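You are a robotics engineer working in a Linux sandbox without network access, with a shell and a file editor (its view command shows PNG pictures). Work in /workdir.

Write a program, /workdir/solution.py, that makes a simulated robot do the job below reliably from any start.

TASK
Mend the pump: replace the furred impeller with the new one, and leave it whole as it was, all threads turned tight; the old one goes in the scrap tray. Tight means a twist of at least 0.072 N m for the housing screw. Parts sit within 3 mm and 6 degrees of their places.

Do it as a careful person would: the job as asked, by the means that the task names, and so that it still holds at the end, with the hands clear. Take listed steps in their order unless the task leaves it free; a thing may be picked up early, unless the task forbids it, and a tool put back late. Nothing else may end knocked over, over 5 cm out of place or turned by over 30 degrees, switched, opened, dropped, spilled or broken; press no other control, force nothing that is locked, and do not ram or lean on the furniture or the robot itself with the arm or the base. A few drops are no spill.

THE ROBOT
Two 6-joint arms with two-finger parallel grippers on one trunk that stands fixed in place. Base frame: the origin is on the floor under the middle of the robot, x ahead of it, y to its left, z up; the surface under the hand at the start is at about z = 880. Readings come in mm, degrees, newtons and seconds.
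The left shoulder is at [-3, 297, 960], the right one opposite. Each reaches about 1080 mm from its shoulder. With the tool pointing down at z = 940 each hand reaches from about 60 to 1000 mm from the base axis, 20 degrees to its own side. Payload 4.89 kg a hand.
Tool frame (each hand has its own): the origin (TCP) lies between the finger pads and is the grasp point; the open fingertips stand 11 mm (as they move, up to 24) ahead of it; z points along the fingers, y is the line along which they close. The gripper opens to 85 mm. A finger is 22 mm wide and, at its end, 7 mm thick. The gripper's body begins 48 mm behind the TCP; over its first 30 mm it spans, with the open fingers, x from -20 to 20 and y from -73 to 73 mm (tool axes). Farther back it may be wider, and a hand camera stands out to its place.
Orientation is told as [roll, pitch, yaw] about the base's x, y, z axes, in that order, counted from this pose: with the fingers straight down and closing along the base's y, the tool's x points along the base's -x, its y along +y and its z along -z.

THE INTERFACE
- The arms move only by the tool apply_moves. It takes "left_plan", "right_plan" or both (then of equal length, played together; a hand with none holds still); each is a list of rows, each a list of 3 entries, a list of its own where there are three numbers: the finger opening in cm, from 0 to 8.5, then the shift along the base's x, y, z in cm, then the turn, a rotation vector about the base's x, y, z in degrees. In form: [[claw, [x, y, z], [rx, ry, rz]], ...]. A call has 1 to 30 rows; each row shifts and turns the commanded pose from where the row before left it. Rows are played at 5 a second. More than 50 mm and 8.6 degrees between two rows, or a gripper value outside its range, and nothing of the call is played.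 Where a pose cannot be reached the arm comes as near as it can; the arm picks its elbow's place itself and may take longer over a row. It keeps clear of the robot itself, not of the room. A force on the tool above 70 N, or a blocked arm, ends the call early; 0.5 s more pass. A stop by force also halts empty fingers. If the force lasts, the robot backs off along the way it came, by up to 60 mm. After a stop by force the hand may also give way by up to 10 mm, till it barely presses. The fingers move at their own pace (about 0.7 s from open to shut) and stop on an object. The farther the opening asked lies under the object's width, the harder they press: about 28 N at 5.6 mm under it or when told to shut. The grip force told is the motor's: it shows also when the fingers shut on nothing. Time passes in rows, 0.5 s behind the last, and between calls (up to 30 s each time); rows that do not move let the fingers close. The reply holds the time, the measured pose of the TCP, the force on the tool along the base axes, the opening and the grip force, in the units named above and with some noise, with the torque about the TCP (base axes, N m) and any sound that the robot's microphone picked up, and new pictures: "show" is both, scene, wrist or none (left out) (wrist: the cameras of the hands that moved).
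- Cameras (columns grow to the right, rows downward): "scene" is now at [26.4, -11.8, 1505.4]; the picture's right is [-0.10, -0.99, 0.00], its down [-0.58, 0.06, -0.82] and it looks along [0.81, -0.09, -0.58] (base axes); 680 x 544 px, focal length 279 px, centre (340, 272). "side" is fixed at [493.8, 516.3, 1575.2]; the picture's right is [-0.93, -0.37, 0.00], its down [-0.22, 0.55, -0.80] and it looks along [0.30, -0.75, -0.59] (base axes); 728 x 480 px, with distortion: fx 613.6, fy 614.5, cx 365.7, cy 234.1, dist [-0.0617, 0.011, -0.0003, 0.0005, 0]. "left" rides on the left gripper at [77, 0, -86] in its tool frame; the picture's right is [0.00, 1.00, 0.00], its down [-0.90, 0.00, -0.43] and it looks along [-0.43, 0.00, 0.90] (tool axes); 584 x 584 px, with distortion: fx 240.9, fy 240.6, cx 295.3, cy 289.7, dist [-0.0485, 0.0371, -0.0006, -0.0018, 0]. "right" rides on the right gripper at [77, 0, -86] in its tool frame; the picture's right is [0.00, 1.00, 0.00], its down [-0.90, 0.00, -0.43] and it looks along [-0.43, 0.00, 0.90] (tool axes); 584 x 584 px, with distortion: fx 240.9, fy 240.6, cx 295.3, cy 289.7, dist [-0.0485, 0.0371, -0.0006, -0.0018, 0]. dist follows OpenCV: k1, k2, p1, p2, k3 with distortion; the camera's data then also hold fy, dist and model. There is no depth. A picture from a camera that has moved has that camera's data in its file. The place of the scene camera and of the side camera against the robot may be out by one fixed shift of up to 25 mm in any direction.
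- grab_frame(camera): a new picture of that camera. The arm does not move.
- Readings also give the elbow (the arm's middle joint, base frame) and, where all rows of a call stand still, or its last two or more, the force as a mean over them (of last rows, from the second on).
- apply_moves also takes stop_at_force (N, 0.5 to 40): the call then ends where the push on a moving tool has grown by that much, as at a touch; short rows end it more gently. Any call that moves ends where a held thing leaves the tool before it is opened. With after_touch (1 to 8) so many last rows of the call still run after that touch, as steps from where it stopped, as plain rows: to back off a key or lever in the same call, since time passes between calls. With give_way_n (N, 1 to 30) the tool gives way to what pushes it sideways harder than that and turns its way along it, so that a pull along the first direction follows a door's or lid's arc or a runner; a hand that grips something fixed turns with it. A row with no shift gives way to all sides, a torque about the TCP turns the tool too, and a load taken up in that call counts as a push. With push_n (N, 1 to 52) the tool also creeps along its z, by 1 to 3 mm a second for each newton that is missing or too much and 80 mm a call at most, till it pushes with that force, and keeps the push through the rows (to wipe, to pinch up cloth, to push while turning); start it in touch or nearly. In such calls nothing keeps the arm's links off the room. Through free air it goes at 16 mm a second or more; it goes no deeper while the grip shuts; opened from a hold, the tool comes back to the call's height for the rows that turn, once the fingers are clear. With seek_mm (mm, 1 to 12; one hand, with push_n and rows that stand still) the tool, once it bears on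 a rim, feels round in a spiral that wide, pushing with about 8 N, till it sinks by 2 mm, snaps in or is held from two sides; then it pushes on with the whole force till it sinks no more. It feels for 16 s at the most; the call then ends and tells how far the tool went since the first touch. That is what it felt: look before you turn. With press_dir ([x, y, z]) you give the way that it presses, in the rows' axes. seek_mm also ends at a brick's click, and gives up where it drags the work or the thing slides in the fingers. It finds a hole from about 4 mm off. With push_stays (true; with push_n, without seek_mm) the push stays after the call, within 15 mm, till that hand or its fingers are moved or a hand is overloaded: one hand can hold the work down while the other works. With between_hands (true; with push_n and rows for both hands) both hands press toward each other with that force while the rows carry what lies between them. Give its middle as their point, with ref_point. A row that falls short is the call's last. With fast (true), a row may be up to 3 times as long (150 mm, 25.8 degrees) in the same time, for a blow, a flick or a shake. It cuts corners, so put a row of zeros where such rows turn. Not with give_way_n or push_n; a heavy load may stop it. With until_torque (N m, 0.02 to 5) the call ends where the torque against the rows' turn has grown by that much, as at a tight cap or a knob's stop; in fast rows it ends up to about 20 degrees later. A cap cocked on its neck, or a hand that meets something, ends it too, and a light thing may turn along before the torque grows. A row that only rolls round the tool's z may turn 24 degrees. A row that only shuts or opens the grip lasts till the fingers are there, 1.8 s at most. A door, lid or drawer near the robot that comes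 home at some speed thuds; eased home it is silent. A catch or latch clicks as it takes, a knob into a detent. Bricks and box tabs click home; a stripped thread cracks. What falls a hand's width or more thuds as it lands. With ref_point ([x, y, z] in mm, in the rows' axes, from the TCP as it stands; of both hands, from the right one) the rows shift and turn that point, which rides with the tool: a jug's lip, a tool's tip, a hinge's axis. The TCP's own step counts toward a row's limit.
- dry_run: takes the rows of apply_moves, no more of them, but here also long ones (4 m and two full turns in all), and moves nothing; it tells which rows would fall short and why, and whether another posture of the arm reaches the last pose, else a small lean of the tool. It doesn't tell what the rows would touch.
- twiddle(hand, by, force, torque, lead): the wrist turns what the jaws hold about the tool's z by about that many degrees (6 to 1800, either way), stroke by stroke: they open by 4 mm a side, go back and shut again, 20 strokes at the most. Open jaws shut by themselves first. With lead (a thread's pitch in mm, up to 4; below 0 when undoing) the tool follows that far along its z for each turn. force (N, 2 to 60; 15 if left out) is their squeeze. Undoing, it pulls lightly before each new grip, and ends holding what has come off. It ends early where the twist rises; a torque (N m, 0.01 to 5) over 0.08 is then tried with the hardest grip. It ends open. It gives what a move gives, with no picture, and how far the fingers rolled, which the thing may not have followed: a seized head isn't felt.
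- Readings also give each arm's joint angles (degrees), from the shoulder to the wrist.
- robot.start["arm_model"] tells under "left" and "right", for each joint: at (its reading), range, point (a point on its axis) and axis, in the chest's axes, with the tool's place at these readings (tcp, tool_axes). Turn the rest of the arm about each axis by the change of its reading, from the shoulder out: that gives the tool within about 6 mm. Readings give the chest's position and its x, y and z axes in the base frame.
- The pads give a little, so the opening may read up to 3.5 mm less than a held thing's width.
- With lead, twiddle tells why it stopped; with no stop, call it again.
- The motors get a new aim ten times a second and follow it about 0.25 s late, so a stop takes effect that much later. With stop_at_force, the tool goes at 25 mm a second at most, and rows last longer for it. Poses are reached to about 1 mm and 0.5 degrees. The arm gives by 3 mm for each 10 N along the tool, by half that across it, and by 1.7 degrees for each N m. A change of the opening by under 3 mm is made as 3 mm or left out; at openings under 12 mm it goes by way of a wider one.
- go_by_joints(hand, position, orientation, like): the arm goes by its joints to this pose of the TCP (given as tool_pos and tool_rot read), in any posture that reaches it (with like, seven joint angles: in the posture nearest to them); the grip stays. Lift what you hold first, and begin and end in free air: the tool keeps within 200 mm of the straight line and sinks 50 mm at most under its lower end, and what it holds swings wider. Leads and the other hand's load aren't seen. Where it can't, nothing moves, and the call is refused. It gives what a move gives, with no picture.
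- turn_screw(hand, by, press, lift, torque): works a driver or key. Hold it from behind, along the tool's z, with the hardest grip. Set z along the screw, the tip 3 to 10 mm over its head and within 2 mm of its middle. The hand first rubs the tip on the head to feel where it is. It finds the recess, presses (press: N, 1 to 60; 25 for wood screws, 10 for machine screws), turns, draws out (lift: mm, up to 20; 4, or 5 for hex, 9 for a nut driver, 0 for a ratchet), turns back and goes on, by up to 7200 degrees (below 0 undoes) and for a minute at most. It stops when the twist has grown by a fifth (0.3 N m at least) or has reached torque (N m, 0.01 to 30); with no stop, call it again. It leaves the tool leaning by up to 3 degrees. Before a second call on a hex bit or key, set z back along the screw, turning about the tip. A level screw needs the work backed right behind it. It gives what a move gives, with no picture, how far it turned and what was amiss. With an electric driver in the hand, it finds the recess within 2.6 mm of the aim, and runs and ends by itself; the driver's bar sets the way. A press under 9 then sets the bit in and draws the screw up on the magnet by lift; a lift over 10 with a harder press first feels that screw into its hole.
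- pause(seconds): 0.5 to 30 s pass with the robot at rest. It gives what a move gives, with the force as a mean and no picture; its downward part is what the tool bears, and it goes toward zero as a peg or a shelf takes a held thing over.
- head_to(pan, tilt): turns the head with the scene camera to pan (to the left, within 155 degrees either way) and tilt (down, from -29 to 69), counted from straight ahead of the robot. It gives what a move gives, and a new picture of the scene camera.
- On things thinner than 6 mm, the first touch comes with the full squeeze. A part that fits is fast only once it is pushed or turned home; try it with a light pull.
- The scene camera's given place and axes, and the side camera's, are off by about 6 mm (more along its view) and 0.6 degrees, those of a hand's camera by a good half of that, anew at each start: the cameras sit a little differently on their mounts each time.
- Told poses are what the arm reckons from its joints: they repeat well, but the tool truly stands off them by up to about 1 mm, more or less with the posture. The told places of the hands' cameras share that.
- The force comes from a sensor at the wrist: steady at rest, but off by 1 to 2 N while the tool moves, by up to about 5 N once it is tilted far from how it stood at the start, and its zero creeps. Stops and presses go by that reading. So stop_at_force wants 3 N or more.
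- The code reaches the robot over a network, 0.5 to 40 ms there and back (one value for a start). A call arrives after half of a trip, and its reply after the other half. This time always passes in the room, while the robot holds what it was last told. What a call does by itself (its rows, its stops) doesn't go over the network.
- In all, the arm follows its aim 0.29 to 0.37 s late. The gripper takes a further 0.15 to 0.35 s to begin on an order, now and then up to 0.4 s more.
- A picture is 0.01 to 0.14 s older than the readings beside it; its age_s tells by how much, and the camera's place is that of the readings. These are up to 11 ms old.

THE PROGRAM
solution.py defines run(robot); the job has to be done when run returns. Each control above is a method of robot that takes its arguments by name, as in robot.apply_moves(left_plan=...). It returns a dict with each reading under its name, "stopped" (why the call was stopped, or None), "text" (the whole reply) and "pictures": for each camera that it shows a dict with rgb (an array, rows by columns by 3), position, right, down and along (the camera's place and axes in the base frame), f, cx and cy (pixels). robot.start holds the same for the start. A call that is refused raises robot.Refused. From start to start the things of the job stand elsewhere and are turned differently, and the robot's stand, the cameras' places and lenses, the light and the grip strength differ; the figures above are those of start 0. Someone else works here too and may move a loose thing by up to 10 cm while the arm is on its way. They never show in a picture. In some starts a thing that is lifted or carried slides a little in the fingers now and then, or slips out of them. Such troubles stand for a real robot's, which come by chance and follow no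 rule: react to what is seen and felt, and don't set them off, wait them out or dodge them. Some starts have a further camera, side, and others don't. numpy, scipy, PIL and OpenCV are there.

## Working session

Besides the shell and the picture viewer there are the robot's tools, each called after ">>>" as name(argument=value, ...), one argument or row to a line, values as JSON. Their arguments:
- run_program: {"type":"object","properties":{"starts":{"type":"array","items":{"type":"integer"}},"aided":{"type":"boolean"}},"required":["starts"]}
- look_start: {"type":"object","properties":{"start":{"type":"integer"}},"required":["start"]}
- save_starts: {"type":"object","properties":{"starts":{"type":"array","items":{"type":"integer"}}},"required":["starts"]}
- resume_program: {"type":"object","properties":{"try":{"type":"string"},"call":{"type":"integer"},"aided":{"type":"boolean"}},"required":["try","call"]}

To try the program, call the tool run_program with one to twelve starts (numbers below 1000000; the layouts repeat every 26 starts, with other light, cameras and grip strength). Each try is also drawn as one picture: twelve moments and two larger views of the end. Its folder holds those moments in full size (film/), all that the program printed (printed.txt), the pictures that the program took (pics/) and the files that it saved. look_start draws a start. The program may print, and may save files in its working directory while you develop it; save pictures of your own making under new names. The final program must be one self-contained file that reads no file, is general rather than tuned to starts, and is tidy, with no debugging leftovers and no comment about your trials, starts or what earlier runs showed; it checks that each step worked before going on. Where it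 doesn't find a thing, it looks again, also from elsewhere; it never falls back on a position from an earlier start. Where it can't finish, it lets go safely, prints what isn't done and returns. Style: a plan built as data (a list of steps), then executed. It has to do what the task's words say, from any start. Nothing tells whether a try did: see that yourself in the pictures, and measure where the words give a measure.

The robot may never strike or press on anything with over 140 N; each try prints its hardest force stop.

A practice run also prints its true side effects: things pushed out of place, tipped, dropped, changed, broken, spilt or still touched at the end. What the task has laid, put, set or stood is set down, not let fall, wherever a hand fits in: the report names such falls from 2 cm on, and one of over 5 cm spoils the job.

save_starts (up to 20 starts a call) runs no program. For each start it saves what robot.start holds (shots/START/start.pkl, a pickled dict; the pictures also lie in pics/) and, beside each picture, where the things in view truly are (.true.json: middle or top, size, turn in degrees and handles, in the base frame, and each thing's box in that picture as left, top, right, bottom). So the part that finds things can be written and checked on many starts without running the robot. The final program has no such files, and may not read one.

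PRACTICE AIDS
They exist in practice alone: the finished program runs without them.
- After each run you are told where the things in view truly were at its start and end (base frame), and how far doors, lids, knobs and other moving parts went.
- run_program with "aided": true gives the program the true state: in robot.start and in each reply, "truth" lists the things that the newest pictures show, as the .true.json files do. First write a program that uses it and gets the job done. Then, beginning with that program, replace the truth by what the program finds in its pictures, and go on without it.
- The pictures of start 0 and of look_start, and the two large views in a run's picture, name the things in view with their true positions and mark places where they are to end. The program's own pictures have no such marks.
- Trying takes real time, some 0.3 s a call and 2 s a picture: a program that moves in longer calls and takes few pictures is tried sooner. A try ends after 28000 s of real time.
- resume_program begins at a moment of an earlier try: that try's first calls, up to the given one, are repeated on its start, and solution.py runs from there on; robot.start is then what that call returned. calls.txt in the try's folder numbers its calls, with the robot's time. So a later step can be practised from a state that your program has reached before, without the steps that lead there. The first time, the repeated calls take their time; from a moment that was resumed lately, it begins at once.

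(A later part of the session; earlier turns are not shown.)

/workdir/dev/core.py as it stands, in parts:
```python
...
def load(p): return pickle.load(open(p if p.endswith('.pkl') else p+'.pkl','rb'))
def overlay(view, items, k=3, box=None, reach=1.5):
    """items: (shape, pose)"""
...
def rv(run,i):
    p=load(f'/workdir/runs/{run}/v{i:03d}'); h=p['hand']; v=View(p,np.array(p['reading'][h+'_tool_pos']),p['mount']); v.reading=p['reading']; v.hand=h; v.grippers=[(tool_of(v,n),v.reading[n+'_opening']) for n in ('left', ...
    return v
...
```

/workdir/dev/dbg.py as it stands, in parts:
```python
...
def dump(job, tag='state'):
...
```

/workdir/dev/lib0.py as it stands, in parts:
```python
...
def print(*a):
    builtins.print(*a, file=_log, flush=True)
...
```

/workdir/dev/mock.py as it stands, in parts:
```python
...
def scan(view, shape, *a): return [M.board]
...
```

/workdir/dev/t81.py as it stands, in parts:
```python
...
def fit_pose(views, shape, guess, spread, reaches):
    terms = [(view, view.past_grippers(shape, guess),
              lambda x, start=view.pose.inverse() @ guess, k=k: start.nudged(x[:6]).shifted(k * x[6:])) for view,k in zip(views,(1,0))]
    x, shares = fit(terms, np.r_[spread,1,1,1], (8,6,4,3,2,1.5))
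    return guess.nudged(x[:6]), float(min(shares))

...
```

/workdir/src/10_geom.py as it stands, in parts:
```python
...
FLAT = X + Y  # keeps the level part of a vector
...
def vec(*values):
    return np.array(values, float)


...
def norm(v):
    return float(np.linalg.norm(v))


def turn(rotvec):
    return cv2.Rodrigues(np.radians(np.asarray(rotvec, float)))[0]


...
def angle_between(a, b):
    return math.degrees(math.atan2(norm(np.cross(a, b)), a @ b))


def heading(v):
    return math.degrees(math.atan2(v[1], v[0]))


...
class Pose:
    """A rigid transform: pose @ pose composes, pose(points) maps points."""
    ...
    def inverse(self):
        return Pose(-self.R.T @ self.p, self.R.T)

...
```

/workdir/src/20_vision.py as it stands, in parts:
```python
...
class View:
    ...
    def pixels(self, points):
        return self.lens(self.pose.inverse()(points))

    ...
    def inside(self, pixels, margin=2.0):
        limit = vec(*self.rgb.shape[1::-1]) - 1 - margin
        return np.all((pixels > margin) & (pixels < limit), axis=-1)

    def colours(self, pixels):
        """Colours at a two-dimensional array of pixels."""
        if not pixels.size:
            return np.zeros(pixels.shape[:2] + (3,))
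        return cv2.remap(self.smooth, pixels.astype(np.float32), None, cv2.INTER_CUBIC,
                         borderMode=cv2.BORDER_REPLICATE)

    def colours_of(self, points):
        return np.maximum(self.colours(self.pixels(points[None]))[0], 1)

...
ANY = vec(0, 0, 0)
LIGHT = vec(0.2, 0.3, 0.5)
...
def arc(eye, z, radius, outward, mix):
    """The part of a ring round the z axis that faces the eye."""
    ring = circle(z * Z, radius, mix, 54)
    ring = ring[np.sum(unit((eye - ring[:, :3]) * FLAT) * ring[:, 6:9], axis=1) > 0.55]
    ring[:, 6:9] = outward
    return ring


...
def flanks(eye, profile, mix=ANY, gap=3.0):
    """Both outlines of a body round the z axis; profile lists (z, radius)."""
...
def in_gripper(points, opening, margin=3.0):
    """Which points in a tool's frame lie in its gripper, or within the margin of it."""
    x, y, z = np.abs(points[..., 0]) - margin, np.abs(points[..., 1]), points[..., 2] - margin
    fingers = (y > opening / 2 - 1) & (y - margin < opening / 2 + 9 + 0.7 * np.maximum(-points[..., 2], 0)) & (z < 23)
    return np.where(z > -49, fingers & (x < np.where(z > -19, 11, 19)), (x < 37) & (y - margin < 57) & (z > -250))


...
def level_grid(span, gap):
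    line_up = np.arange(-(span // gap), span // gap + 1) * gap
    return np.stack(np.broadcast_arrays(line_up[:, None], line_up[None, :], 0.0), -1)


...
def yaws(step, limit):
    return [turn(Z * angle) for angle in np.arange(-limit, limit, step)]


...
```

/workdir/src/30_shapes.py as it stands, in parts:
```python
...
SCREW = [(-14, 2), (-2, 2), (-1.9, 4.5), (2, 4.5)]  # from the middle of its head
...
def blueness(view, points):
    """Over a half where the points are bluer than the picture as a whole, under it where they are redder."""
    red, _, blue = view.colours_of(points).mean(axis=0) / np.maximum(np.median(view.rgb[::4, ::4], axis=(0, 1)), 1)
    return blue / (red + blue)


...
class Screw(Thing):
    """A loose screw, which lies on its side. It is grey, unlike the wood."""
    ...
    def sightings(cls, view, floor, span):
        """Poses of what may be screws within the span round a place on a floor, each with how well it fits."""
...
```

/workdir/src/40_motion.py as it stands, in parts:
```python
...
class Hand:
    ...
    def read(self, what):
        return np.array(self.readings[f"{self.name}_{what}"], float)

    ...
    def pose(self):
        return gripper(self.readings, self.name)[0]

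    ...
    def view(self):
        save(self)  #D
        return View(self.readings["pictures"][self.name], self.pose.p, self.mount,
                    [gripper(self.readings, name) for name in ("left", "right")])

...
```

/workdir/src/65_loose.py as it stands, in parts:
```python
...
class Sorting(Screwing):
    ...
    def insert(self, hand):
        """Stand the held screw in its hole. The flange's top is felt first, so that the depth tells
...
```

View /tmp/a.png

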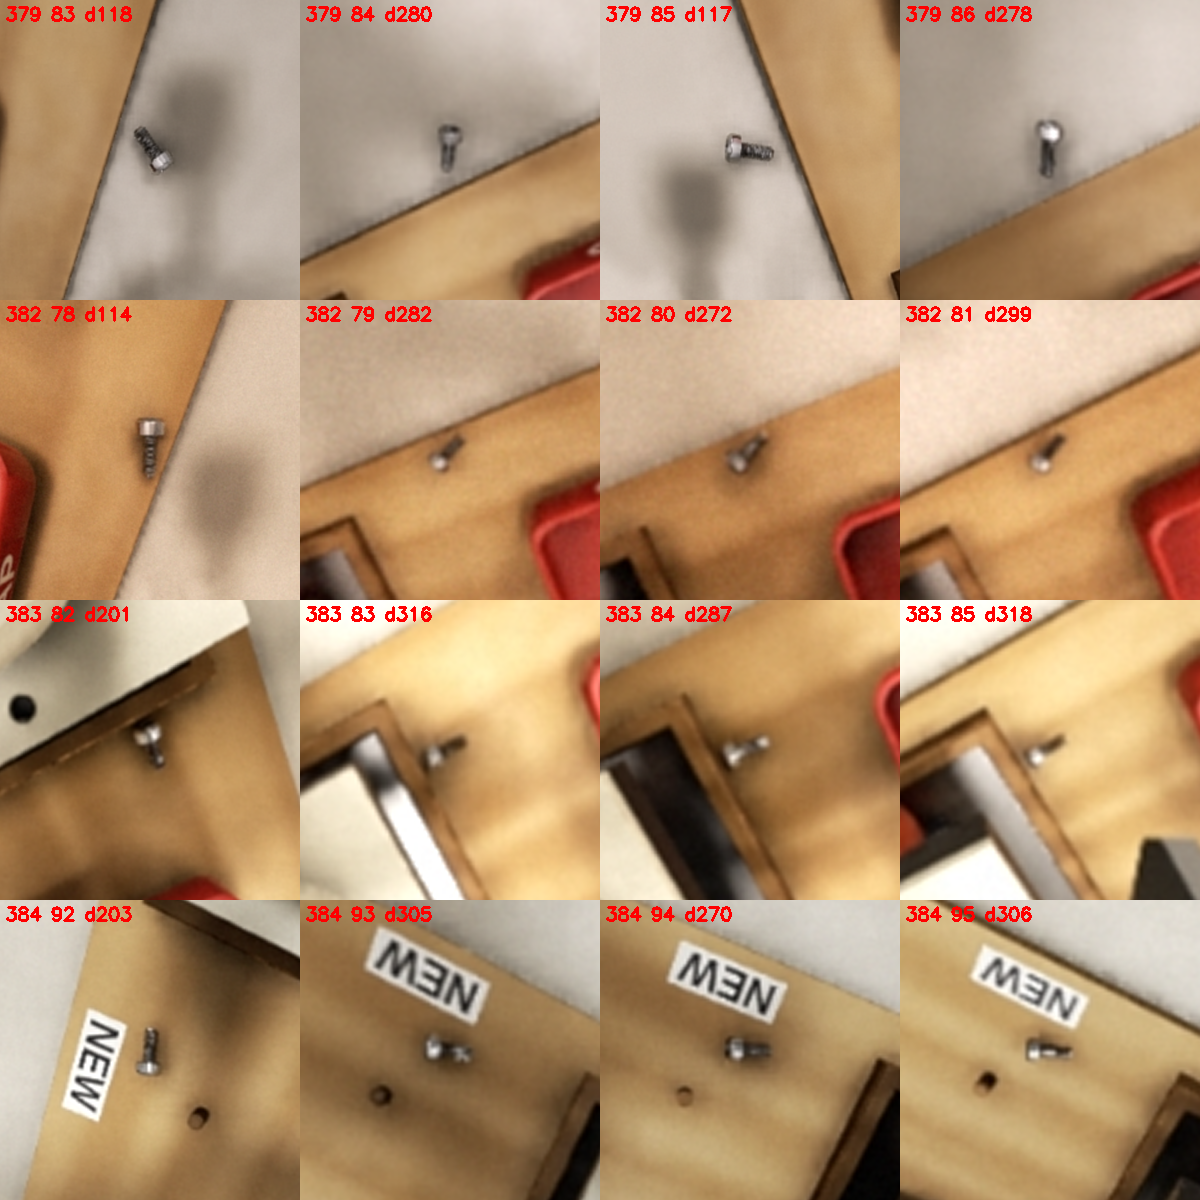

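```bash
cd /workdir && cat > dev/t91.py <<'EOF'
import sys; sys.path.insert(0,'/workdir/dev')
from core import *
cases=[]
for d in sorted(glob.glob('runs/05[234]_start*')):
    run=d.split('/')[1]; seen={}
    for f in sorted(glob.glob(d+'/v*.pkl')):
        i=int(f[-7:-4]); p=load(f); T=p['reading'].get('truth') or []
        S=[t for t in T if t['name']=='housing screw']
        v=None
        for t in S:
            c=vec(*t['centre'])
            if t['tilt']<60 or c[2]>896: continue
            v=v or rv(run,i); way=v.pose.p-c
            if norm(way)<330 and angle_between(way,Z)<42 and v.inside(v.pixels(c),40) and not any(in_gripper(g.inverse()(c+way*np.linspace(0,1,60)[:,None]),o,6).any() for g,o in v.grippers):
                key=(tuple(np.round(c/5)),norm(way)<160)
                seen[key]=seen.get(key,0)+1
                if seen[key]<=(8 if c[2]>888 else 2): cases.append((run,i,c,[s['centre'] for s in S],norm(way)))
pickle.dump(cases,open('/tmp/screwcases.pkl','wb'))
print(len(cases), sum(c[2][2]>888 for c in cases), sum(c[4]<160 for c in cases))
EOF
python3 dev/t91.py
```

```text
233 35 75
```

```bash
cd /workdir && cat > dev/t92.py <<'EOF'
import sys,time; sys.path.insert(0,'/workdir/dev')
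from core import *
def log(*a): pass
def specks2(view, place, span, half):
    points = place + level_grid(span, 0.8)
    pixels = view.pixels(points)
    picture = np.clip(60 * np.log(view.colours(pixels).clip(0) + 20) - 120, 0, 255).astype(np.uint8)
    odd = cv2.absdiff(picture, cv2.medianBlur(picture, 25)).max(axis=2).clip(0, 16).astype(np.float32) / 16
    turns, scores = yaws(15, 90), []
    for matrix in turns:
        x, y, _ = np.moveaxis(level_grid(14, 0.8) @ matrix, -1, 0)
        parts = [(abs(x) < half[0]) & (abs(y) < half[1])] + [(abs(s*x - half[0] - 3.5) < 1.5) & (abs(y) < half[1]) for s in (1,-1)] + [(abs(s*y - half[1] - 5) < 1.5) & (abs(x) < half[0]) for s in (1,-1)]
        inside, *around = (cv2.filter2D(odd, -1, part / part.sum()) for part in parts)
        scores.append(inside - np.sort(around, axis=0)[2])
    best, which = np.max(scores, axis=0) * view.inside(pixels), np.argmax(scores, axis=0)
    peaks = np.argwhere((best == cv2.dilate(best, np.ones((15, 15)))) & (best > 0.3))
    return sorted(((best[i, j], Pose(points[i, j], turns[which[i, j]])) for i, j in peaks), key=lambda e: -e[0])
def main():
    rng=np.random.default_rng(0); part=int(sys.argv[1]); out=[]
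    for n,(run,i,c,S,d) in enumerate(pickle.load(open('/tmp/screwcases.pkl','rb'))):
        off=rng.uniform(-1,1,3)*FLAT
        if n%2!=part: continue
        v=rv(run,i); span=30 if d<160 else 140; floor=890 if c[2]>888 else 880
        place=vec(*c[:2],floor)+off*span/2
        t=time.time(); sp=specks2(v,place+3*Z,span,(7.5,2.3)); t=time.time()-t
        rows=[]
        for sc,p in sp[:12]:
            turns=[turn(Z*(a+b)) for a in (90,-90) for b in range(-15,16,5)]
            g=scan(v,screw_shape,Pose(p.p+1.9*Z,p.R@Screw.lying),turns,8,1.0)[0]
            pose,share=fit_pose([v],screw_shape,g,Screw.spread,(2,1.5))
            body=pose(np.outer(np.arange(-12,2.),Z))
            near=min(norm((vec(*s)-p.p)[:2]) for s in S)
            col=v.colours_of(body); med=np.median(v.rgb[::4,::4],axis=(0,1))
            rows.append((sc,share,blueness(v,body),norm((c-p.p)[:2]),near,norm((c-pose(-6*Z))[:2]),norm((p.p-pose(-6*Z))[:2]),col.mean()/med.mean(),*p.p[:2]))
        old=[(s,norm((c-p(-6*Z))[:2])) for p,s in Screw.sightings(v,place,span)]
        out.append((run,i,c,d,t,np.array(rows),old))
    pickle.dump(out,open(f'/tmp/det{part}.pkl','wb'))
if __name__=='__main__': main()
EOF
cat > dev/t93.py <<'EOF'
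import pickle,numpy as np
np.set_printoptions(suppress=True,linewidth=200,precision=2)
R=pickle.load(open('/tmp/det0.pkl','rb'))+pickle.load(open('/tmp/det1.pkl','rb'))
print('time',np.mean([r[4] for r in R]),'old found',sum(any(s>.5 and e<5 for s,e in r[6]) for r in R),'of',len(R))
for name,sel in (('near',[r for r in R if r[3]<160]),('far',[r for r in R if r[3]>=160])):
    T=[];F=[];rank=[]
    for run,i,c,d,t,rows,old in sel:
        k=[j for j,r in enumerate(rows) if r[3]<6]
        if not k: print('  miss',run,i,c,round(d)); continue
        T.append(rows[k[0]]); rank.append(k[0]); F+=[r for r in rows if r[4]>12]
        if rows[k[0]][1]<.55 or rows[k[0]][5]>3.5: print('  weak',run,i,c,round(d),rows[k[0]][:8])
    T=np.array(T);F=np.array(F).reshape(-1,10)
    print(name,len(T),len(F),'rank',np.bincount(rank))
    print(np.percentile(T[:,:8],[0,3,50,97,100],axis=0)); 
    if len(F): print(np.percentile(F[:,:8],[0,50,90,97,100],axis=0))
EOF
(python3 dev/t92.py 0 & python3 dev/t92.py 1; wait); python3 dev/t93.py
```

```text
time 0.35581116512609656 old found 182 of 233
  weak 052_start339 73 [ 668. -127.  883.] 119 [0.79 0.54 0.61 2.   2.   1.02 2.29 0.82]
  weak 052_start341 69 [633. 235. 883.] 129 [0.79 0.47 0.6  1.9  1.9  0.52 2.18 0.96]
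  weak 052_start347 75 [ 682. -177.  883.] 113 [0.77 0.47 0.62 1.45 1.45 0.6  0.92 0.78]
  weak 052_start349 75 [ 732. -278.  883.] 123 [0.78 0.32 0.63 1.53 1.53 1.54 0.14 0.9 ]
  weak 052_start352 72 [ 684. -125.  883.] 123 [0.81 0.5  0.62 2.07 2.07 1.04 2.46 0.82]
  weak 052_start353 75 [ 683. -175.  883.] 122 [0.81 0.44 0.61 2.57 2.57 0.54 2.25 0.83]
  weak 052_start355 78 [ 682. -276.  883.] 122 [0.8  0.38 0.6  1.44 1.44 1.98 0.99 0.74]
  weak 052_start360 69 [634. 237. 883.] 120 [0.81 0.47 0.6  1.06 1.06 0.45 0.62 0.94]
  weak 053_start364 75 [ 667. -271.  883.] 114 [0.83 0.53 0.56 1.99 1.99 0.84 1.39 1.03]
  weak 054_start378 81 [684. 185. 883.] 116 [0.78 0.49 0.62 0.87 0.87 0.29 0.61 0.9 ]
  weak 054_start379 82 [683. 138. 883.] 116 [0.8  0.34 0.6  2.29 2.29 0.89 1.48 0.65]
  weak 054_start382 77 [683. 186. 883.] 123 [0.8  0.52 0.62 2.36 2.36 1.16 2.43 0.95]
  weak 054_start382 83 [ 684. -130.  883.] 122 [0.73 0.29 0.53 5.82 5.82 0.27 5.7  0.65]
  weak 054_start382 88 [ 684. -130.  883.] 122 [0.75 0.4  0.59 2.1  2.1  0.79 2.25 0.82]
  weak 054_start384 85 [682. 136. 884.] 118 [0.81 0.35 0.59 2.   2.   0.86 2.17 0.9 ]
  weak 054_start384 88 [675.  88. 884.] 128 [0.75 0.27 0.57 2.22 2.22 0.88 1.41 1.12]
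  weak 054_start384 90 [675.  88. 884.] 118 [0.8  0.51 0.55 0.82 0.82 0.49 1.1  1.37]
  weak 054_start384 126 [ 751. -134.  893.] 118 [0.83 0.47 0.6  1.42 1.42 0.31 1.16 1.13]
  weak 054_start385 93 [ 684. -178.  883.] 119 [0.79 0.53 0.62 0.83 0.83 1.49 2.3  0.97]
  weak 054_start386 78 [631. -64. 883.] 125 [0.85 0.49 0.54 2.03 2.03 0.71 1.54 0.9 ]
  weak 052_start340 73 [684.  85. 884.] 122 [0.8  0.51 0.62 1.78 1.78 0.55 2.22 1.  ]
  weak 052_start341 71 [634. -78. 883.] 122 [0.84 0.54 0.63 1.14 1.14 0.63 1.1  0.79]
  weak 052_start349 73 [734.  36. 883.] 116 [0.84 0.52 0.59 1.04 1.04 0.23 1.11 0.9 ]
  weak 052_start352 70 [684. 187. 883.] 119 [0.81 0.49 0.61 2.21 2.21 0.66 1.67 0.99]
  weak 052_start353 73 [683. 136. 884.] 122 [0.8  0.42 0.6  1.53 1.53 0.87 2.39 0.96]
  weak 052_start355 76 [684.  35. 883.] 119 [0.84 0.49 0.61 1.39 1.39 0.48 1.37 0.88]
  miss 052_start359 54 [684. 136. 883.] 159
  weak 053_start365 73 [683. 185. 883.] 118 [0.8  0.49 0.62 2.07 2.07 0.31 2.29 1.04]
  weak 053_start367 88 [656. -61. 883.] 114 [0.77 0.55 0.58 2.18 2.18 0.48 1.84 1.23]
  weak 053_start370 74 [ 654. -183.  883.] 156 [0.73 0.55 0.55 3.13 3.13 0.44 3.54 0.65]
  weak 053_start374 99 [683. 184. 883.] 124 [0.79 0.38 0.59 1.63 1.63 0.93 0.73 0.96]
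  weak 054_start378 88 [685. -92. 883.] 116 [0.74 0.52 0.56 0.97 0.97 0.88 1.78 0.88]
  weak 054_start378 102 [681. 173. 883.] 116 [0.75 0.34 0.56 0.78 0.78 0.73 0.96 1.15]
  weak 054_start379 83 [707. 109. 883.] 118 [ 0.53  0.4   0.64  4.61  4.61  7.95 11.53  1.18]
  weak 054_start379 91 [ 683. -177.  883.] 117 [0.79 0.53 0.6  1.91 1.91 0.76 2.37 0.72]
  weak 054_start381 76 [ 681. -277.  883.] 117 [0.83 0.49 0.62 1.27 1.27 0.29 1.42 1.12]
  weak 054_start382 78 [727. 144. 893.] 114 [0.73 0.52 0.64 2.45 2.45 0.4  2.29 0.81]
  weak 054_start384 87 [682. 136. 884.] 118 [0.8  0.49 0.6  0.1  0.1  0.32 0.42 0.98]
  weak 054_start385 91 [686. 155. 883.] 115 [0.82 0.44 0.64 1.09 1.09 0.26 0.94 1.57]
  weak 054_start385 94 [ 681. -165.  883.] 119 [0.87 0.4  0.55 1.55 1.55 0.55 1.06 0.87]
  weak 054_start385 96 [ 681. -165.  883.] 120 [0.87 0.34 0.55 1.32 1.32 0.25 1.24 0.87]
near 74 128 rank [69  2  2  1]
[[ 0.53  0.27  0.53  0.1   0.1   0.11  0.14  0.56]
 [ 0.69  0.32  0.54  0.73  0.73  0.22  0.45  0.65]
 [ 0.8   0.54  0.6   1.65  1.65  0.55  1.41  0.96]
 [ 0.86  0.75  0.64  3.89  3.89  1.53  3.96  1.42]
 [ 0.87  0.81  0.64  5.82  5.82  7.95 11.53  1.57]]
[[ 0.31  0.    0.4  12.31 12.31  1.39  0.48  0.27]
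 [ 0.58  0.27  0.54 37.01 37.01 37.14  7.71  0.97]
 [ 0.66  0.37  0.6  45.57 45.57 48.27 13.64  1.5 ]
 [ 0.73  0.44  0.61 48.04 48.04 54.79 14.76  2.26]
 [ 0.92  0.58  0.64 55.4  55.4  58.92 16.92  2.41]]
  weak 052_start338 43 [ 663. -277.  883.] 320 [0.8  0.51 0.61 0.23 0.23 1.33 1.09 0.95]
  weak 052_start339 38 [683. 185. 883.] 325 [0.7  0.55 0.6  0.94 0.94 1.29 0.93 1.13]
  weak 052_start339 44 [ 668. -127.  883.] 322 [0.74 0.58 0.57 4.56 4.56 7.83 3.27 0.69]
  weak 052_start340 44 [684.  85. 884.] 312 [0.68 0.71 0.5  2.24 2.24 5.65 3.42 1.01]
  miss 052_start340 48 [684.  85. 884.] 319
  miss 052_start347 44 [683. 137. 883.] 274
  miss 052_start353 44 [ 683. -175.  883.] 272
  weak 052_start359 44 [ 683. -176.  883.] 272 [0.71 0.49 0.52 4.21 4.21 3.77 2.23 1.26]
  miss 053_start364 44 [683.  35. 883.] 272
  miss 053_start365 55 [ 664. -138.  883.] 164
  miss 053_start369 45 [674. 209. 883.] 236
  weak 053_start370 49 [ 654. -183.  883.] 306 [0.82 0.52 0.56 4.28 4.28 2.88 2.64 0.41]
  miss 053_start373 54 [ 683. -176.  883.] 328
  weak 054_start378 40 [684. 185. 883.] 325 [0.71 0.53 0.59 2.02 2.02 0.94 1.63 1.09]
  weak 054_start378 43 [684. 185. 883.] 325 [0.73 0.53 0.59 2.32 2.32 1.   1.69 1.  ]
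  weak 054_start379 44 [ 683. -177.  883.] 274 [0.73 0.64 0.51 5.04 5.04 4.39 0.96 1.21]
  weak 054_start379 48 [683. 138. 883.] 330 [0.74 0.58 0.6  5.87 5.87 4.36 2.76 1.15]
  miss 054_start381 48 [682.  37. 884.] 320
  weak 054_start382 85 [727. 144. 893.] 273 [0.68 0.55 0.51 2.75 2.75 0.7  3.18 0.63]
  miss 054_start383 47 [763.  60. 893.] 296
  miss 054_start383 52 [763.  60. 893.] 299
  miss 054_start383 57 [763.  60. 893.] 276
  miss 054_start383 60 [763.  60. 893.] 235
  weak 054_start385 52 [686. 155. 883.] 294 [0.79 0.53 0.58 3.89 3.89 1.9  2.6  0.68]
  miss 052_start338 49 [683.  33. 884.] 217
  weak 052_start339 40 [683. 185. 883.] 272 [0.75 0.51 0.54 2.38 2.38 0.66 1.77 1.68]
  weak 052_start339 49 [ 668. -127.  883.] 305 [0.81 0.55 0.61 5.98 5.98 3.5  2.51 1.  ]
  weak 052_start352 39 [684. 187. 883.] 329 [0.72 0.51 0.56 4.42 4.42 2.08 2.71 0.88]
  weak 052_start353 48 [683. 136. 884.] 324 [0.74 0.6  0.58 5.83 5.83 6.62 0.99 0.79]
  weak 052_start359 48 [684. 136. 883.] 324 [0.77 0.49 0.58 3.99 3.99 6.38 2.48 0.84]
  miss 052_start360 40 [634. 237. 883.] 277
  miss 053_start369 48 [674. 209. 883.] 237
  weak 053_start371 49 [631. -76. 883.] 311 [0.82 0.75 0.58 1.54 1.54 4.25 4.63 0.72]
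  weak 054_start378 41 [685. -92. 883.] 316 [0.74 0.51 0.58 5.18 5.18 4.65 1.18 0.6 ]
  weak 054_start379 54 [683. 138. 883.] 199 [0.87 0.52 0.51 0.56 0.56 0.08 0.61 0.9 ]
  miss 054_start381 44 [ 681. -277.  883.] 276
  miss 054_start382 48 [683. 186. 883.] 276
  weak 054_start382 57 [ 684. -130.  883.] 310 [0.77 0.31 0.58 4.63 4.63 5.41 0.78 0.7 ]
  miss 054_start383 48 [763.  60. 893.] 274
  miss 054_start383 54 [763.  60. 893.] 299
  miss 054_start383 62 [763.  60. 893.] 247
  miss 054_start384 50 [682. 136. 884.] 324
  miss 054_start384 55 [682. 136. 884.] 324
  miss 054_start385 52 [ 684. -178.  883.] 303
far 135 1476 rank [37 29 16 16 13  6  7  2  5  1  1  2]
[[0.64 0.31 0.43 0.08 0.08 0.08 0.15 0.41]
 [0.66 0.51 0.48 0.31 0.31 0.3  0.34 0.56]
 [0.75 0.67 0.56 2.04 2.04 1.25 1.63 1.  ]
 [0.87 0.85 0.61 5.32 5.32 5.39 5.1  1.52]
 [0.89 0.96 0.62 5.98 5.98 7.83 5.77 1.82]]
[[  0.3    0.     0.08  15.16  15.16  17.8    0.2    0.02]
 [  0.7    0.44   0.48 118.44 117.   119.37   5.62   0.69]
 [  0.79   0.63   0.59 182.41 177.62 183.22  13.13   1.35]
 [  0.83   0.71   0.61 211.16 207.66 211.21  14.83   1.8 ]
 [  0.92   0.91   0.74 268.6  254.94 282.44  17.79   2.57]]
```

```bash
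cd /workdir && cat > dev/t94.py <<'EOF'
import sys; sys.path.insert(0,'/workdir/dev')
from core import *
R=pickle.load(open('/tmp/det0.pkl','rb'))+pickle.load(open('/tmp/det1.pkl','rb'))
F=[(r[0]+r[1],run,i,c,r) for run,i,c,d,t,rows,old in R if d>160 for r in rows if r[4]>12 and r[2]>.47]
F.sort(key=lambda e:-e[0]); ims=[]
for _,run,i,c,r in F[:144:3]:
    v=rv(run,i); p=vec(r[8],r[9],893 if c[2]>888 else 883)
    im=v.colours(v.pixels(p+level_grid(30,.4)))[:150,:150].clip(0,255).astype(np.uint8).copy(); cv2.putText(im,f'{r[0]:.2f} {r[1]:.2f}',(2,12),0,.45,(0,0,255),1); ims.append(im)
top=np.vstack([np.hstack(ims[k:k+8]) for k in range(0,48,8)])
ov=[]
for run,i in (('052_start349',75),('052_start355',78),('054_start384',88),('054_start385',96)):
    c=[r[2] for r in R if r[0]==run and r[1]==i][0]; v=rv(run,i)
    pose,share=max(Screw.sightings(v,vec(*c[:2],880),30),key=lambda e:e[1]); q=v.pixels(c); 
    im=overlay(v,[(screw_shape,pose)],6,(int(q[0])-25,int(q[1])-25,int(q[0])+25,int(q[1])+25)); cv2.putText(im,f'{share:.2f}',(2,15),0,.6,(0,0,255),1); ov.append(im)
cv2.imwrite('/tmp/a.png',np.vstack([top,np.hstack(ov)])[...,::-1])
near=[max([s for s,e in r[6] if e<5] or [0]) for r in R if r[3]<160]; print(np.sort(np.round(near,2)))
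EOF
python3 dev/t94.py
```

```text
Traceback (most recent call last):
  File "/workdir/dev/t94.py", line 15, in <module>
    cv2.imwrite('/tmp/a.png',np.vstack([top,np.hstack(ov)])[...,::-1])
                             ~~~~~~~~~^^^^^^^^^^^^^^^^^^^^^
ValueError: all the input array dimensions except for the concatenation axis must match exactly, but along dimension 1, the array at index 0 has size 1192 and the array at index 1 has size 1200
```

View /tmp/a.png

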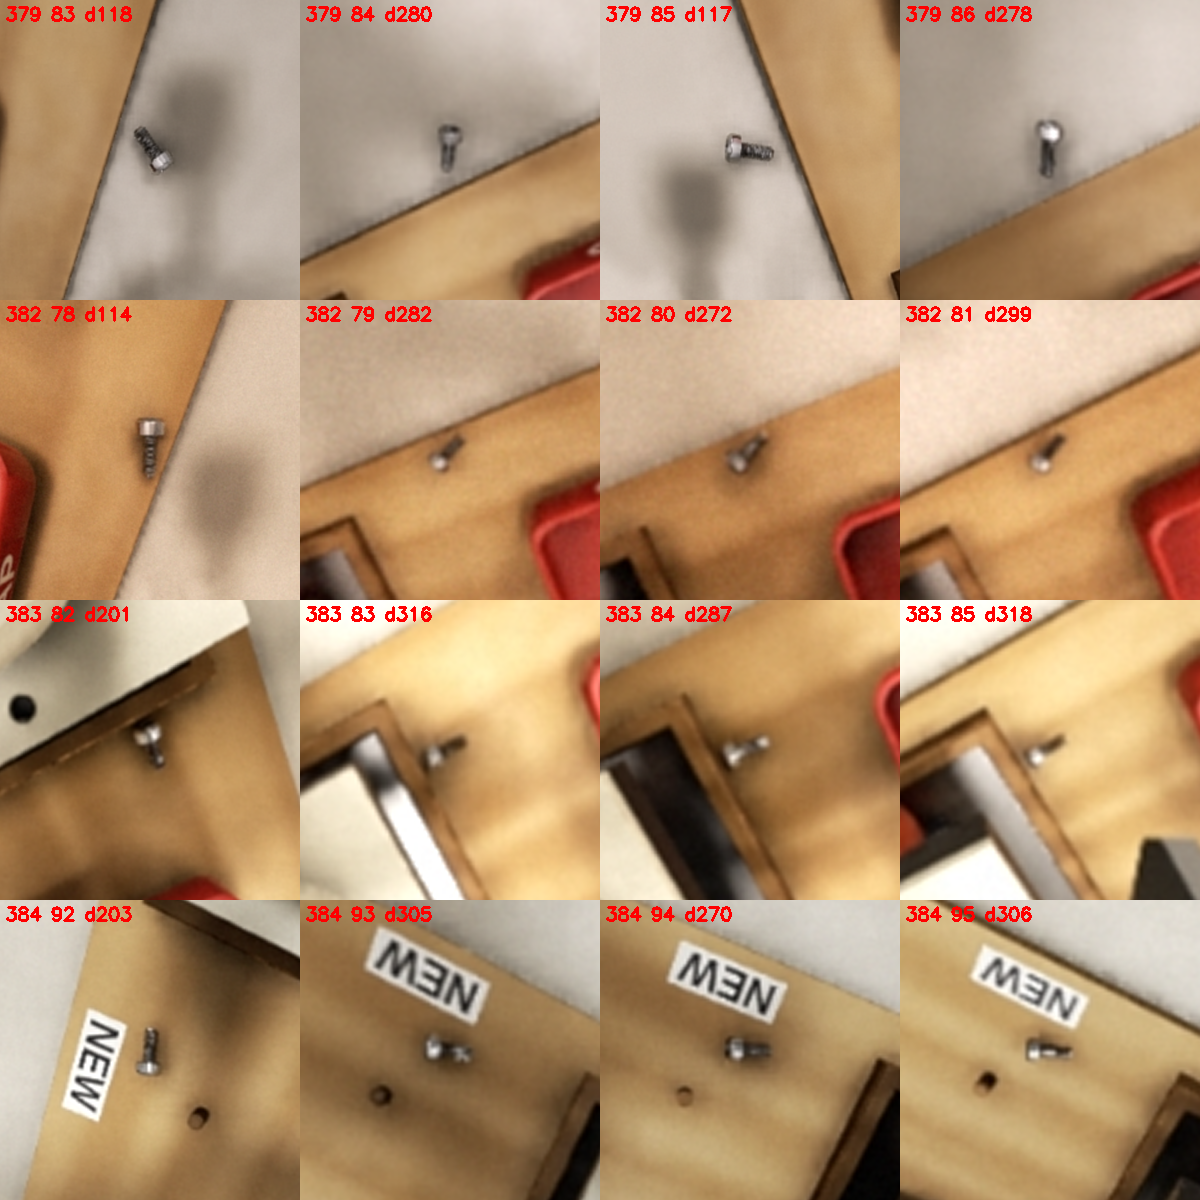

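```bash
cd /workdir && sed -i 's/level_grid(30,.4)))\[:150,:150\]/level_grid(30.5,.4)))[:150,:150]/' dev/t94.py && python3 dev/t94.py
```

```text
[0.   0.   0.   0.   0.43 0.44 0.45 0.45 0.46 0.47 0.47 0.47 0.48 0.48 0.49 0.49 0.53 0.53 0.53 0.54 0.54 0.54 0.55 0.56 0.56 0.58 0.58 0.58 0.58 0.6  0.6  0.6  0.6  0.6  0.6  0.6  0.6  0.62 0.62
 0.62 0.62 0.63 0.63 0.64 0.64 0.64 0.64 0.64 0.64 0.65 0.65 0.65 0.66 0.67 0.67 0.67 0.68 0.68 0.68 0.68 0.68 0.68 0.7  0.7  0.71 0.71 0.71 0.71 0.73 0.74 0.75 0.76 0.77 0.78 0.85]
```

View /tmp/a.png

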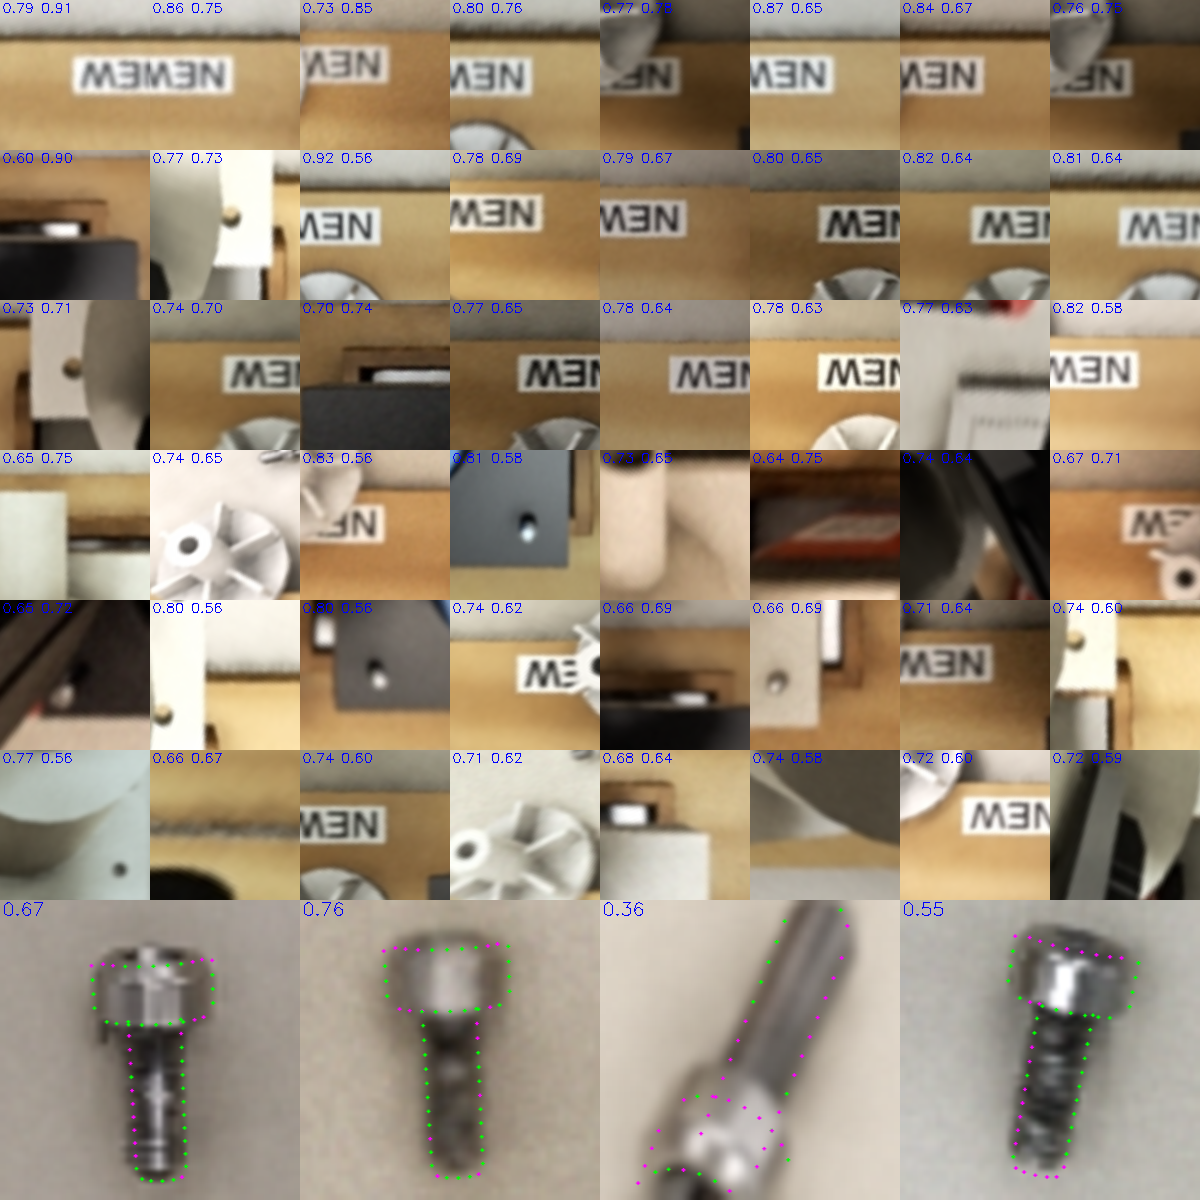

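```bash
cd /workdir && cat > dev/t92.py <<'EOF'
import sys,time; sys.path.insert(0,'/workdir/dev')
from core import *
def log(*a): pass
def screw_shape(eye):
    return np.vstack([flanks(eye, SCREW[:2], -LIGHT, 1.0), arc(eye, *SCREW[0], -Z, -LIGHT)[::4], flanks(eye, SCREW[2:], gap=0.8),
                      arc(eye, *SCREW[2], -Z, ANY)[::2], arc(eye, *SCREW[3], Z, ANY)[::2]])
BOXES = [(0, 0, 1.5, 4), (0, -8, 1.5, 4.5), (0,7,4,1.5), (0,-19,3,1.5), (6.5,-10,2,4), (-6.5,-10,2,4), (9,0,1.5,3), (-9,0,1.5,3)]
BOXES = [(0, 0, 4, 1.6), (0, 8, 1.5, 5), (0,-7,4,1.5), (0,19,3,1.5), (6.5,10,2,4), (-6.5,10,2,4), (9,0,1.5,3), (-9,0,1.5,3)]
def specks2(view, place, span):
    points = place + level_grid(span + 15, 0.8)
    pixels = view.pixels(points)
    picture = np.clip(60 * np.log(view.colours(pixels).clip(0) + 20) - 120, 0, 255).astype(np.uint8)
    off = (cv2.medianBlur(picture, 29).astype(np.float32) - picture) / 16
    odd, dark = np.abs(off).max(axis=2).clip(0, 1), cv2.morphologyEx(off[..., 0].clip(0, 1), cv2.MORPH_CLOSE, np.ones((3,3)))
    turns, scores = yaws(12, 180), []
    for matrix in turns:
        x, y, _ = np.moveaxis(level_grid(21, 0.8) @ matrix, -1, 0)
        head, shaft, *around = (cv2.filter2D(dark if k == 1 else odd, -1, part / part.sum()) for k, part in enumerate((abs(x - a) < w) & (abs(y - b) < h) for a, b, w, h in BOXES))
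        scores.append((head + shaft) / 2 - np.mean(around, axis=0) - 0.5 * np.minimum(around[0], around[1]))
    best, which = np.max(scores, axis=0) * view.inside(pixels, 12) * (np.abs(points - place).max(axis=2) < span), np.argmax(scores, axis=0)
    peaks = np.argwhere((best == cv2.dilate(best, np.ones((25, 25)))) & (best > 0.3))
    return sorted(((best[i, j], Pose(points[i, j], turns[which[i, j]])) for i, j in peaks), key=lambda e: -e[0])
def main():
    rng=np.random.default_rng(0); part=int(sys.argv[1]); out=[]
    for n,(run,i,c,S,d) in enumerate(pickle.load(open('/tmp/screwcases.pkl','rb'))):
        off=rng.uniform(-1,1,3)*FLAT
        if n%2!=part: continue
        v=rv(run,i); span=60 if d<160 else 140; floor=890 if c[2]>888 else 880
        place=vec(*c[:2],floor)+off*span/2
        t=time.time(); sp=specks2(v,place+3.5*Z,span); t=time.time()-t
        rows=[]
        for sc,p in sp[:8]:
            turns=[turn(Z*(a+b)) for a in (0,180) for b in range(-12,13,3)]
            g=scan(v,screw_shape,Pose(p.p+1.4*Z,p.R@Screw.lying),turns[:9],3,0.7)[0]
            pose,share=fit_pose([v],screw_shape,g,Screw.spread,(3,2,1.5))
            body=pose(np.outer(np.arange(-12,2.),Z)); m=p((0,6,0))
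            near=min(norm((vec(*s)-m)[:2]) for s in S)
            rows.append((sc,share,blueness(v,body),norm((c-m)[:2]),near,norm((c-pose(-6*Z))[:2]),norm((m-pose(-6*Z))[:2]),sc+share,*m[:2],heading(pose.R[:,2])))
        out.append((run,i,c,d,t,np.array(rows),[]))
    pickle.dump(out,open(f'/tmp/det{part}.pkl','wb'))
if __name__=='__main__': main()
EOF
sed -i 's/reshape(-1,10)/reshape(-1,11)/; s/rows\[k\[0\]\]\[1\]<.55 or rows\[k\[0\]\]\[5\]>3.5/rows[k[0]][7]<1.1 or rows[k[0]][5]>(2 if d<160 else 7)/; s/r\[3\]<6\]/r[3]<8]/' dev/t93.py
(python3 dev/t92.py 0 & python3 dev/t92.py 1; wait); python3 dev/t93.py
```

```text
time 1.4562619735242983 old found 0 of 233
  weak 054_start376 61 [ 678. -282.  883.] 159 [0.68 0.57 0.51 2.41 2.41 3.11 1.7  1.24]
  weak 054_start382 83 [ 684. -130.  883.] 122 [0.59 0.21 0.52 3.86 3.86 0.36 4.11 0.81]
  weak 052_start359 54 [684. 136. 883.] 159 [0.66 0.33 0.49 4.66 4.66 2.05 2.78 0.99]
  miss 054_start379 83 [707. 109. 883.] 118
  miss 054_start379 85 [707. 109. 883.] 117
  weak 054_start382 78 [727. 144. 893.] 114 [0.53 0.37 0.51 0.83 0.83 3.38 2.55 0.9 ]
  weak 054_start384 125 [ 751. -134.  893.] 118 [0.76 0.44 0.5  0.72 0.72 2.13 2.85 1.2 ]
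near 73 416 rank [71  2]
[[0.53 0.21 0.49 0.14 0.14 0.01 0.18 0.81]
 [0.66 0.37 0.51 0.3  0.3  0.12 0.43 1.01]
 [0.77 0.62 0.6  1.28 1.28 0.61 1.29 1.4 ]
 [0.85 0.79 0.63 3.67 3.67 2.12 2.84 1.55]
 [0.89 0.81 0.64 4.66 4.66 3.38 4.11 1.65]]
[[  0.3    0.     0.16  16.61  16.61  14.46   0.05   0.3 ]
 [  0.54   0.26   0.48  53.89  53.64  53.68   2.17   0.8 ]
 [  0.62   0.41   0.58  84.98  84.98  85.33   3.45   0.96]
 [  0.68   0.49   0.61  95.44  95.44  95.05   4.13   1.04]
 [  0.74   0.55   0.64 111.34 111.34 108.73   4.72   1.18]]
  miss 052_start347 44 [683. 137. 883.] 274
  weak 052_start347 47 [ 682. -177.  883.] 320 [0.68 0.71 0.55 3.79 3.79 7.15 3.41 1.39]
  miss 053_start364 44 [683.  35. 883.] 272
  weak 053_start365 55 [ 664. -138.  883.] 164 [0.55 0.31 0.51 5.86 5.86 2.66 3.41 0.86]
  weak 053_start369 45 [674. 209. 883.] 236 [0.54 0.49 0.69 5.14 5.14 6.6  2.32 1.03]
  miss 054_start382 81 [727. 144. 893.] 299
  miss 054_start383 47 [763.  60. 893.] 296
  miss 054_start383 52 [763.  60. 893.] 299
  miss 054_start383 57 [763.  60. 893.] 276
  miss 054_start383 60 [763.  60. 893.] 235
  weak 052_start338 49 [683.  33. 884.] 217 [0.53 0.57 0.57 1.78 1.78 0.7  1.66 1.1 ]
  miss 053_start369 48 [674. 209. 883.] 237
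  weak 054_start382 80 [727. 144. 893.] 272 [0.53 0.49 0.37 1.04 1.04 3.51 3.69 1.02]
  miss 054_start382 82 [727. 144. 893.] 325
  miss 054_start382 95 [727. 144. 893.] 309
  miss 054_start383 48 [763.  60. 893.] 274
  miss 054_start383 54 [763.  60. 893.] 299
  miss 054_start383 62 [763.  60. 893.] 247
far 145 1000 rank [117  16   3   3   1   2   3]
[[0.52 0.31 0.37 0.22 0.22 0.19 0.04 0.86]
 [0.55 0.45 0.45 0.42 0.42 0.38 0.45 1.1 ]
 [0.76 0.58 0.55 1.71 1.71 2.06 1.71 1.36]
 [0.85 0.82 0.6  4.23 4.23 5.82 4.34 1.63]
 [0.87 0.96 0.69 6.57 6.57 7.15 5.52 1.8 ]]
[[  0.31   0.     0.08  22.36  22.36  20.68   0.12   0.44]
 [  0.59   0.4    0.43 120.64 119.86 121.05   2.32   0.98]
 [  0.68   0.58   0.57 181.7  174.25 182.47   3.88   1.21]
 [  0.73   0.69   0.59 213.43 209.81 213.56   4.6    1.35]
 [  0.84   1.     0.87 257.38 242.23 260.67   6.09   1.59]]
```

```bash
cd /workdir && python3 - <<'EOF'
s=open('dev/t92.py').read()
s=s.replace('''    turns, scores = yaws(12, 180), []''','''    V=os.environ.get('V','')
    if V=='A':
        off = (cv2.medianBlur(picture, 21).astype(np.float32) - picture) / 16
        odd, dark = np.abs(off).max(axis=2).clip(0, 1), cv2.morphologyEx(off[..., 0].clip(0, 1), cv2.MORPH_CLOSE, np.ones((3,3)))
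    if V=='B':
        red = cv2.morphologyEx(60 * np.log(view.colours(pixels)[..., 0].clip(0) + 20), cv2.MORPH_OPEN, np.ones((5, 5)))
        odd = dark = (cv2.morphologyEx(red, cv2.MORPH_BLACKHAT, cv2.getStructuringElement(cv2.MORPH_ELLIPSE, (15, 15))) / 18).clip(0, 1)
    if V=='C':
        red = 60 * np.log(view.colours(pixels)[..., 0].clip(0) + 20)
        red = cv2.morphologyEx(red, cv2.MORPH_OPEN, np.ones((3, 3)))
        dark = (cv2.morphologyEx(red, cv2.MORPH_BLACKHAT, cv2.getStructuringElement(cv2.MORPH_ELLIPSE, (15, 15))) / 25).clip(0, 1)
        odd = np.minimum(odd, (cv2.morphologyEx(picture, cv2.MORPH_GRADIENT, np.ones((5, 5))).max(axis=2) / 20)).clip(0,1).astype(np.float32)
    turns, scores = yaws(12, 180), []''')
open('dev/t92.py','w').write(s)
s=open('dev/t93.py').read().replace("print('  weak'","0 and print('  weak'").replace("print('  miss',run,i,c,round(d))","print('  miss',run[-3:],i,end=';')")
s=s.replace("F+=[r for r in rows if r[4]>12]","F+=[r for r in rows if r[4]>12 and r[2]>.46]").replace('T[:,:8]','T[:,[0,1,2,5,7]]').replace('F[:,:8]','F[:,[0,1,2,5,7]]')
open('dev/t93.py','w').write(s)
EOF
for V in A B C; do export V; echo "## $V"; (python3 dev/t92.py 0 & python3 dev/t92.py 1; wait); python3 dev/t93.py | tr -s ' ' | tr -d '\n' | sed 's/far/\nfar/; s/\]\]\[\[/]]\n   false [[/g'; echo; done
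```

```text
## A
time 1.2850908087046873 old found 0 of 233near 75 218 rank [73 0 0 1 1][[0.48 0.21 0.49 0.01 0.8 ] [0.59 0.39 0.51 0.15 1.1 ] [0.8 0.62 0.6 0.56 1.42] [0.86 0.79 0.64 3.05 1.6 ] [0.88 0.81 0.66 4.43 1.68]]
   false [[ 0.31 0.05 0.46 13.16 0.39] [ 0.55 0.29 0.53 64.12 0.82] [ 0.62 0.45 0.6 84.82 1.01] [ 0.66 0.51 0.62 92.11 1.11] [ 0.7 0.7 0.64 98.49 1.25]] miss 347 44; miss 364 44; miss 365 55; miss 383 47; miss 383 52; miss 383 57; miss 338 49; miss 369 48; miss 382 82; miss 382 95; miss 383 48; miss 383 54; miss 383 62;
far 145 397 rank [111 15 10 2 5 1 0 1][[0.51 0.35 0.37 0.19 1. ] [0.61 0.45 0.45 0.42 1.15] [0.76 0.6 0.55 1.99 1.37] [0.87 0.83 0.6 5.98 1.65] [0.88 0.95 0.62 7.56 1.78]]
   false [[ 0.34 0. 0.46 35.97 0.41] [ 0.6 0.4 0.54 138.3 1. ] [ 0.71 0.56 0.59 195.6 1.22] [ 0.75 0.62 0.61 217.36 1.3 ] [ 0.85 0.73 0.9 253.63 1.41]]
## B
time 1.2911457524279157 old found 0 of 233near 75 283 rank [71 1 2 1][[0.71 0.22 0.46 0.06 0.93] [0.75 0.35 0.52 0.14 1.24] [0.97 0.62 0.6 0.56 1.59] [0.98 0.77 0.64 2.66 1.73] [1. 0.79 0.65 3.41 1.76]]
   false [[ 0.3 0. 0.46 16.63 0.32] [ 0.66 0.31 0.53 57.31 0.98] [ 0.81 0.45 0.61 85.32 1.16] [ 0.82 0.5 0.63 93.49 1.24] [ 0.86 0.68 0.71 108.13 1.54]] miss 347 44; miss 364 44; miss 365 55; miss 369 45; miss 379 86; miss 382 79; miss 382 81; miss 383 47; miss 383 52; miss 383 57; miss 369 48; miss 382 80; miss 382 82; miss 382 84; miss 382 86; miss 382 95; miss 383 48; miss 383 54; miss 383 62; miss 384 89; miss 388 69;
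far 137 483 rank [102 13 7 4 2 5 2 2][[0.7 0.38 0.43 0.33 1.22] [0.77 0.45 0.46 0.38 1.25] [0.91 0.6 0.55 1.86 1.5 ] [0.97 0.83 0.6 5.63 1.75] [0.98 0.96 0.62 6.41 1.92]]
   false [[ 0.36 0. 0.46 16.31 0.81] [ 0.79 0.47 0.55 113.37 1.25] [ 0.86 0.64 0.72 189.15 1.45] [ 0.9 0.7 0.85 223.24 1.52] [ 0.94 0.76 0.94 263.13 1.63]]
## C
time 1.3995194967212594 old found 0 of 233near 75 239 rank [72 1 2][[0.5 0.25 0.49 0.05 0.8 ] [0.55 0.41 0.52 0.16 1.05] [0.77 0.63 0.6 0.6 1.4 ] [0.83 0.76 0.64 2.17 1.53] [0.87 0.81 0.66 4.43 1.64]]
   false [[ 0.3 0.07 0.46 14.46 0.48] [ 0.51 0.28 0.53 54.86 0.79] [ 0.58 0.45 0.6 84.75 0.96] [ 0.61 0.51 0.62 92.18 1.04] [ 0.68 0.68 0.64 97.65 1.15]] miss 347 44; miss 364 44; miss 365 55; miss 369 45; miss 383 47; miss 383 52; miss 383 57; miss 369 48; miss 382 82; miss 383 48; miss 383 54; miss 383 62; miss 384 45;
far 145 427 rank [103 21 7 3 3 4 4][[0.43 0.34 0.37 0.2 0.87] [0.51 0.45 0.43 0.39 1.03] [0.69 0.6 0.55 1.99 1.29] [0.82 0.84 0.6 6.3 1.6 ] [0.86 0.96 0.62 8.35 1.78]]
   false [[ 0.31 0. 0.46 31.02 0.5 ] [ 0.53 0.4 0.54 137.87 0.92] [ 0.64 0.57 0.59 193.89 1.13] [ 0.68 0.64 0.61 216.61 1.23] [ 0.75 0.94 0.77 243.35 1.56]]
```

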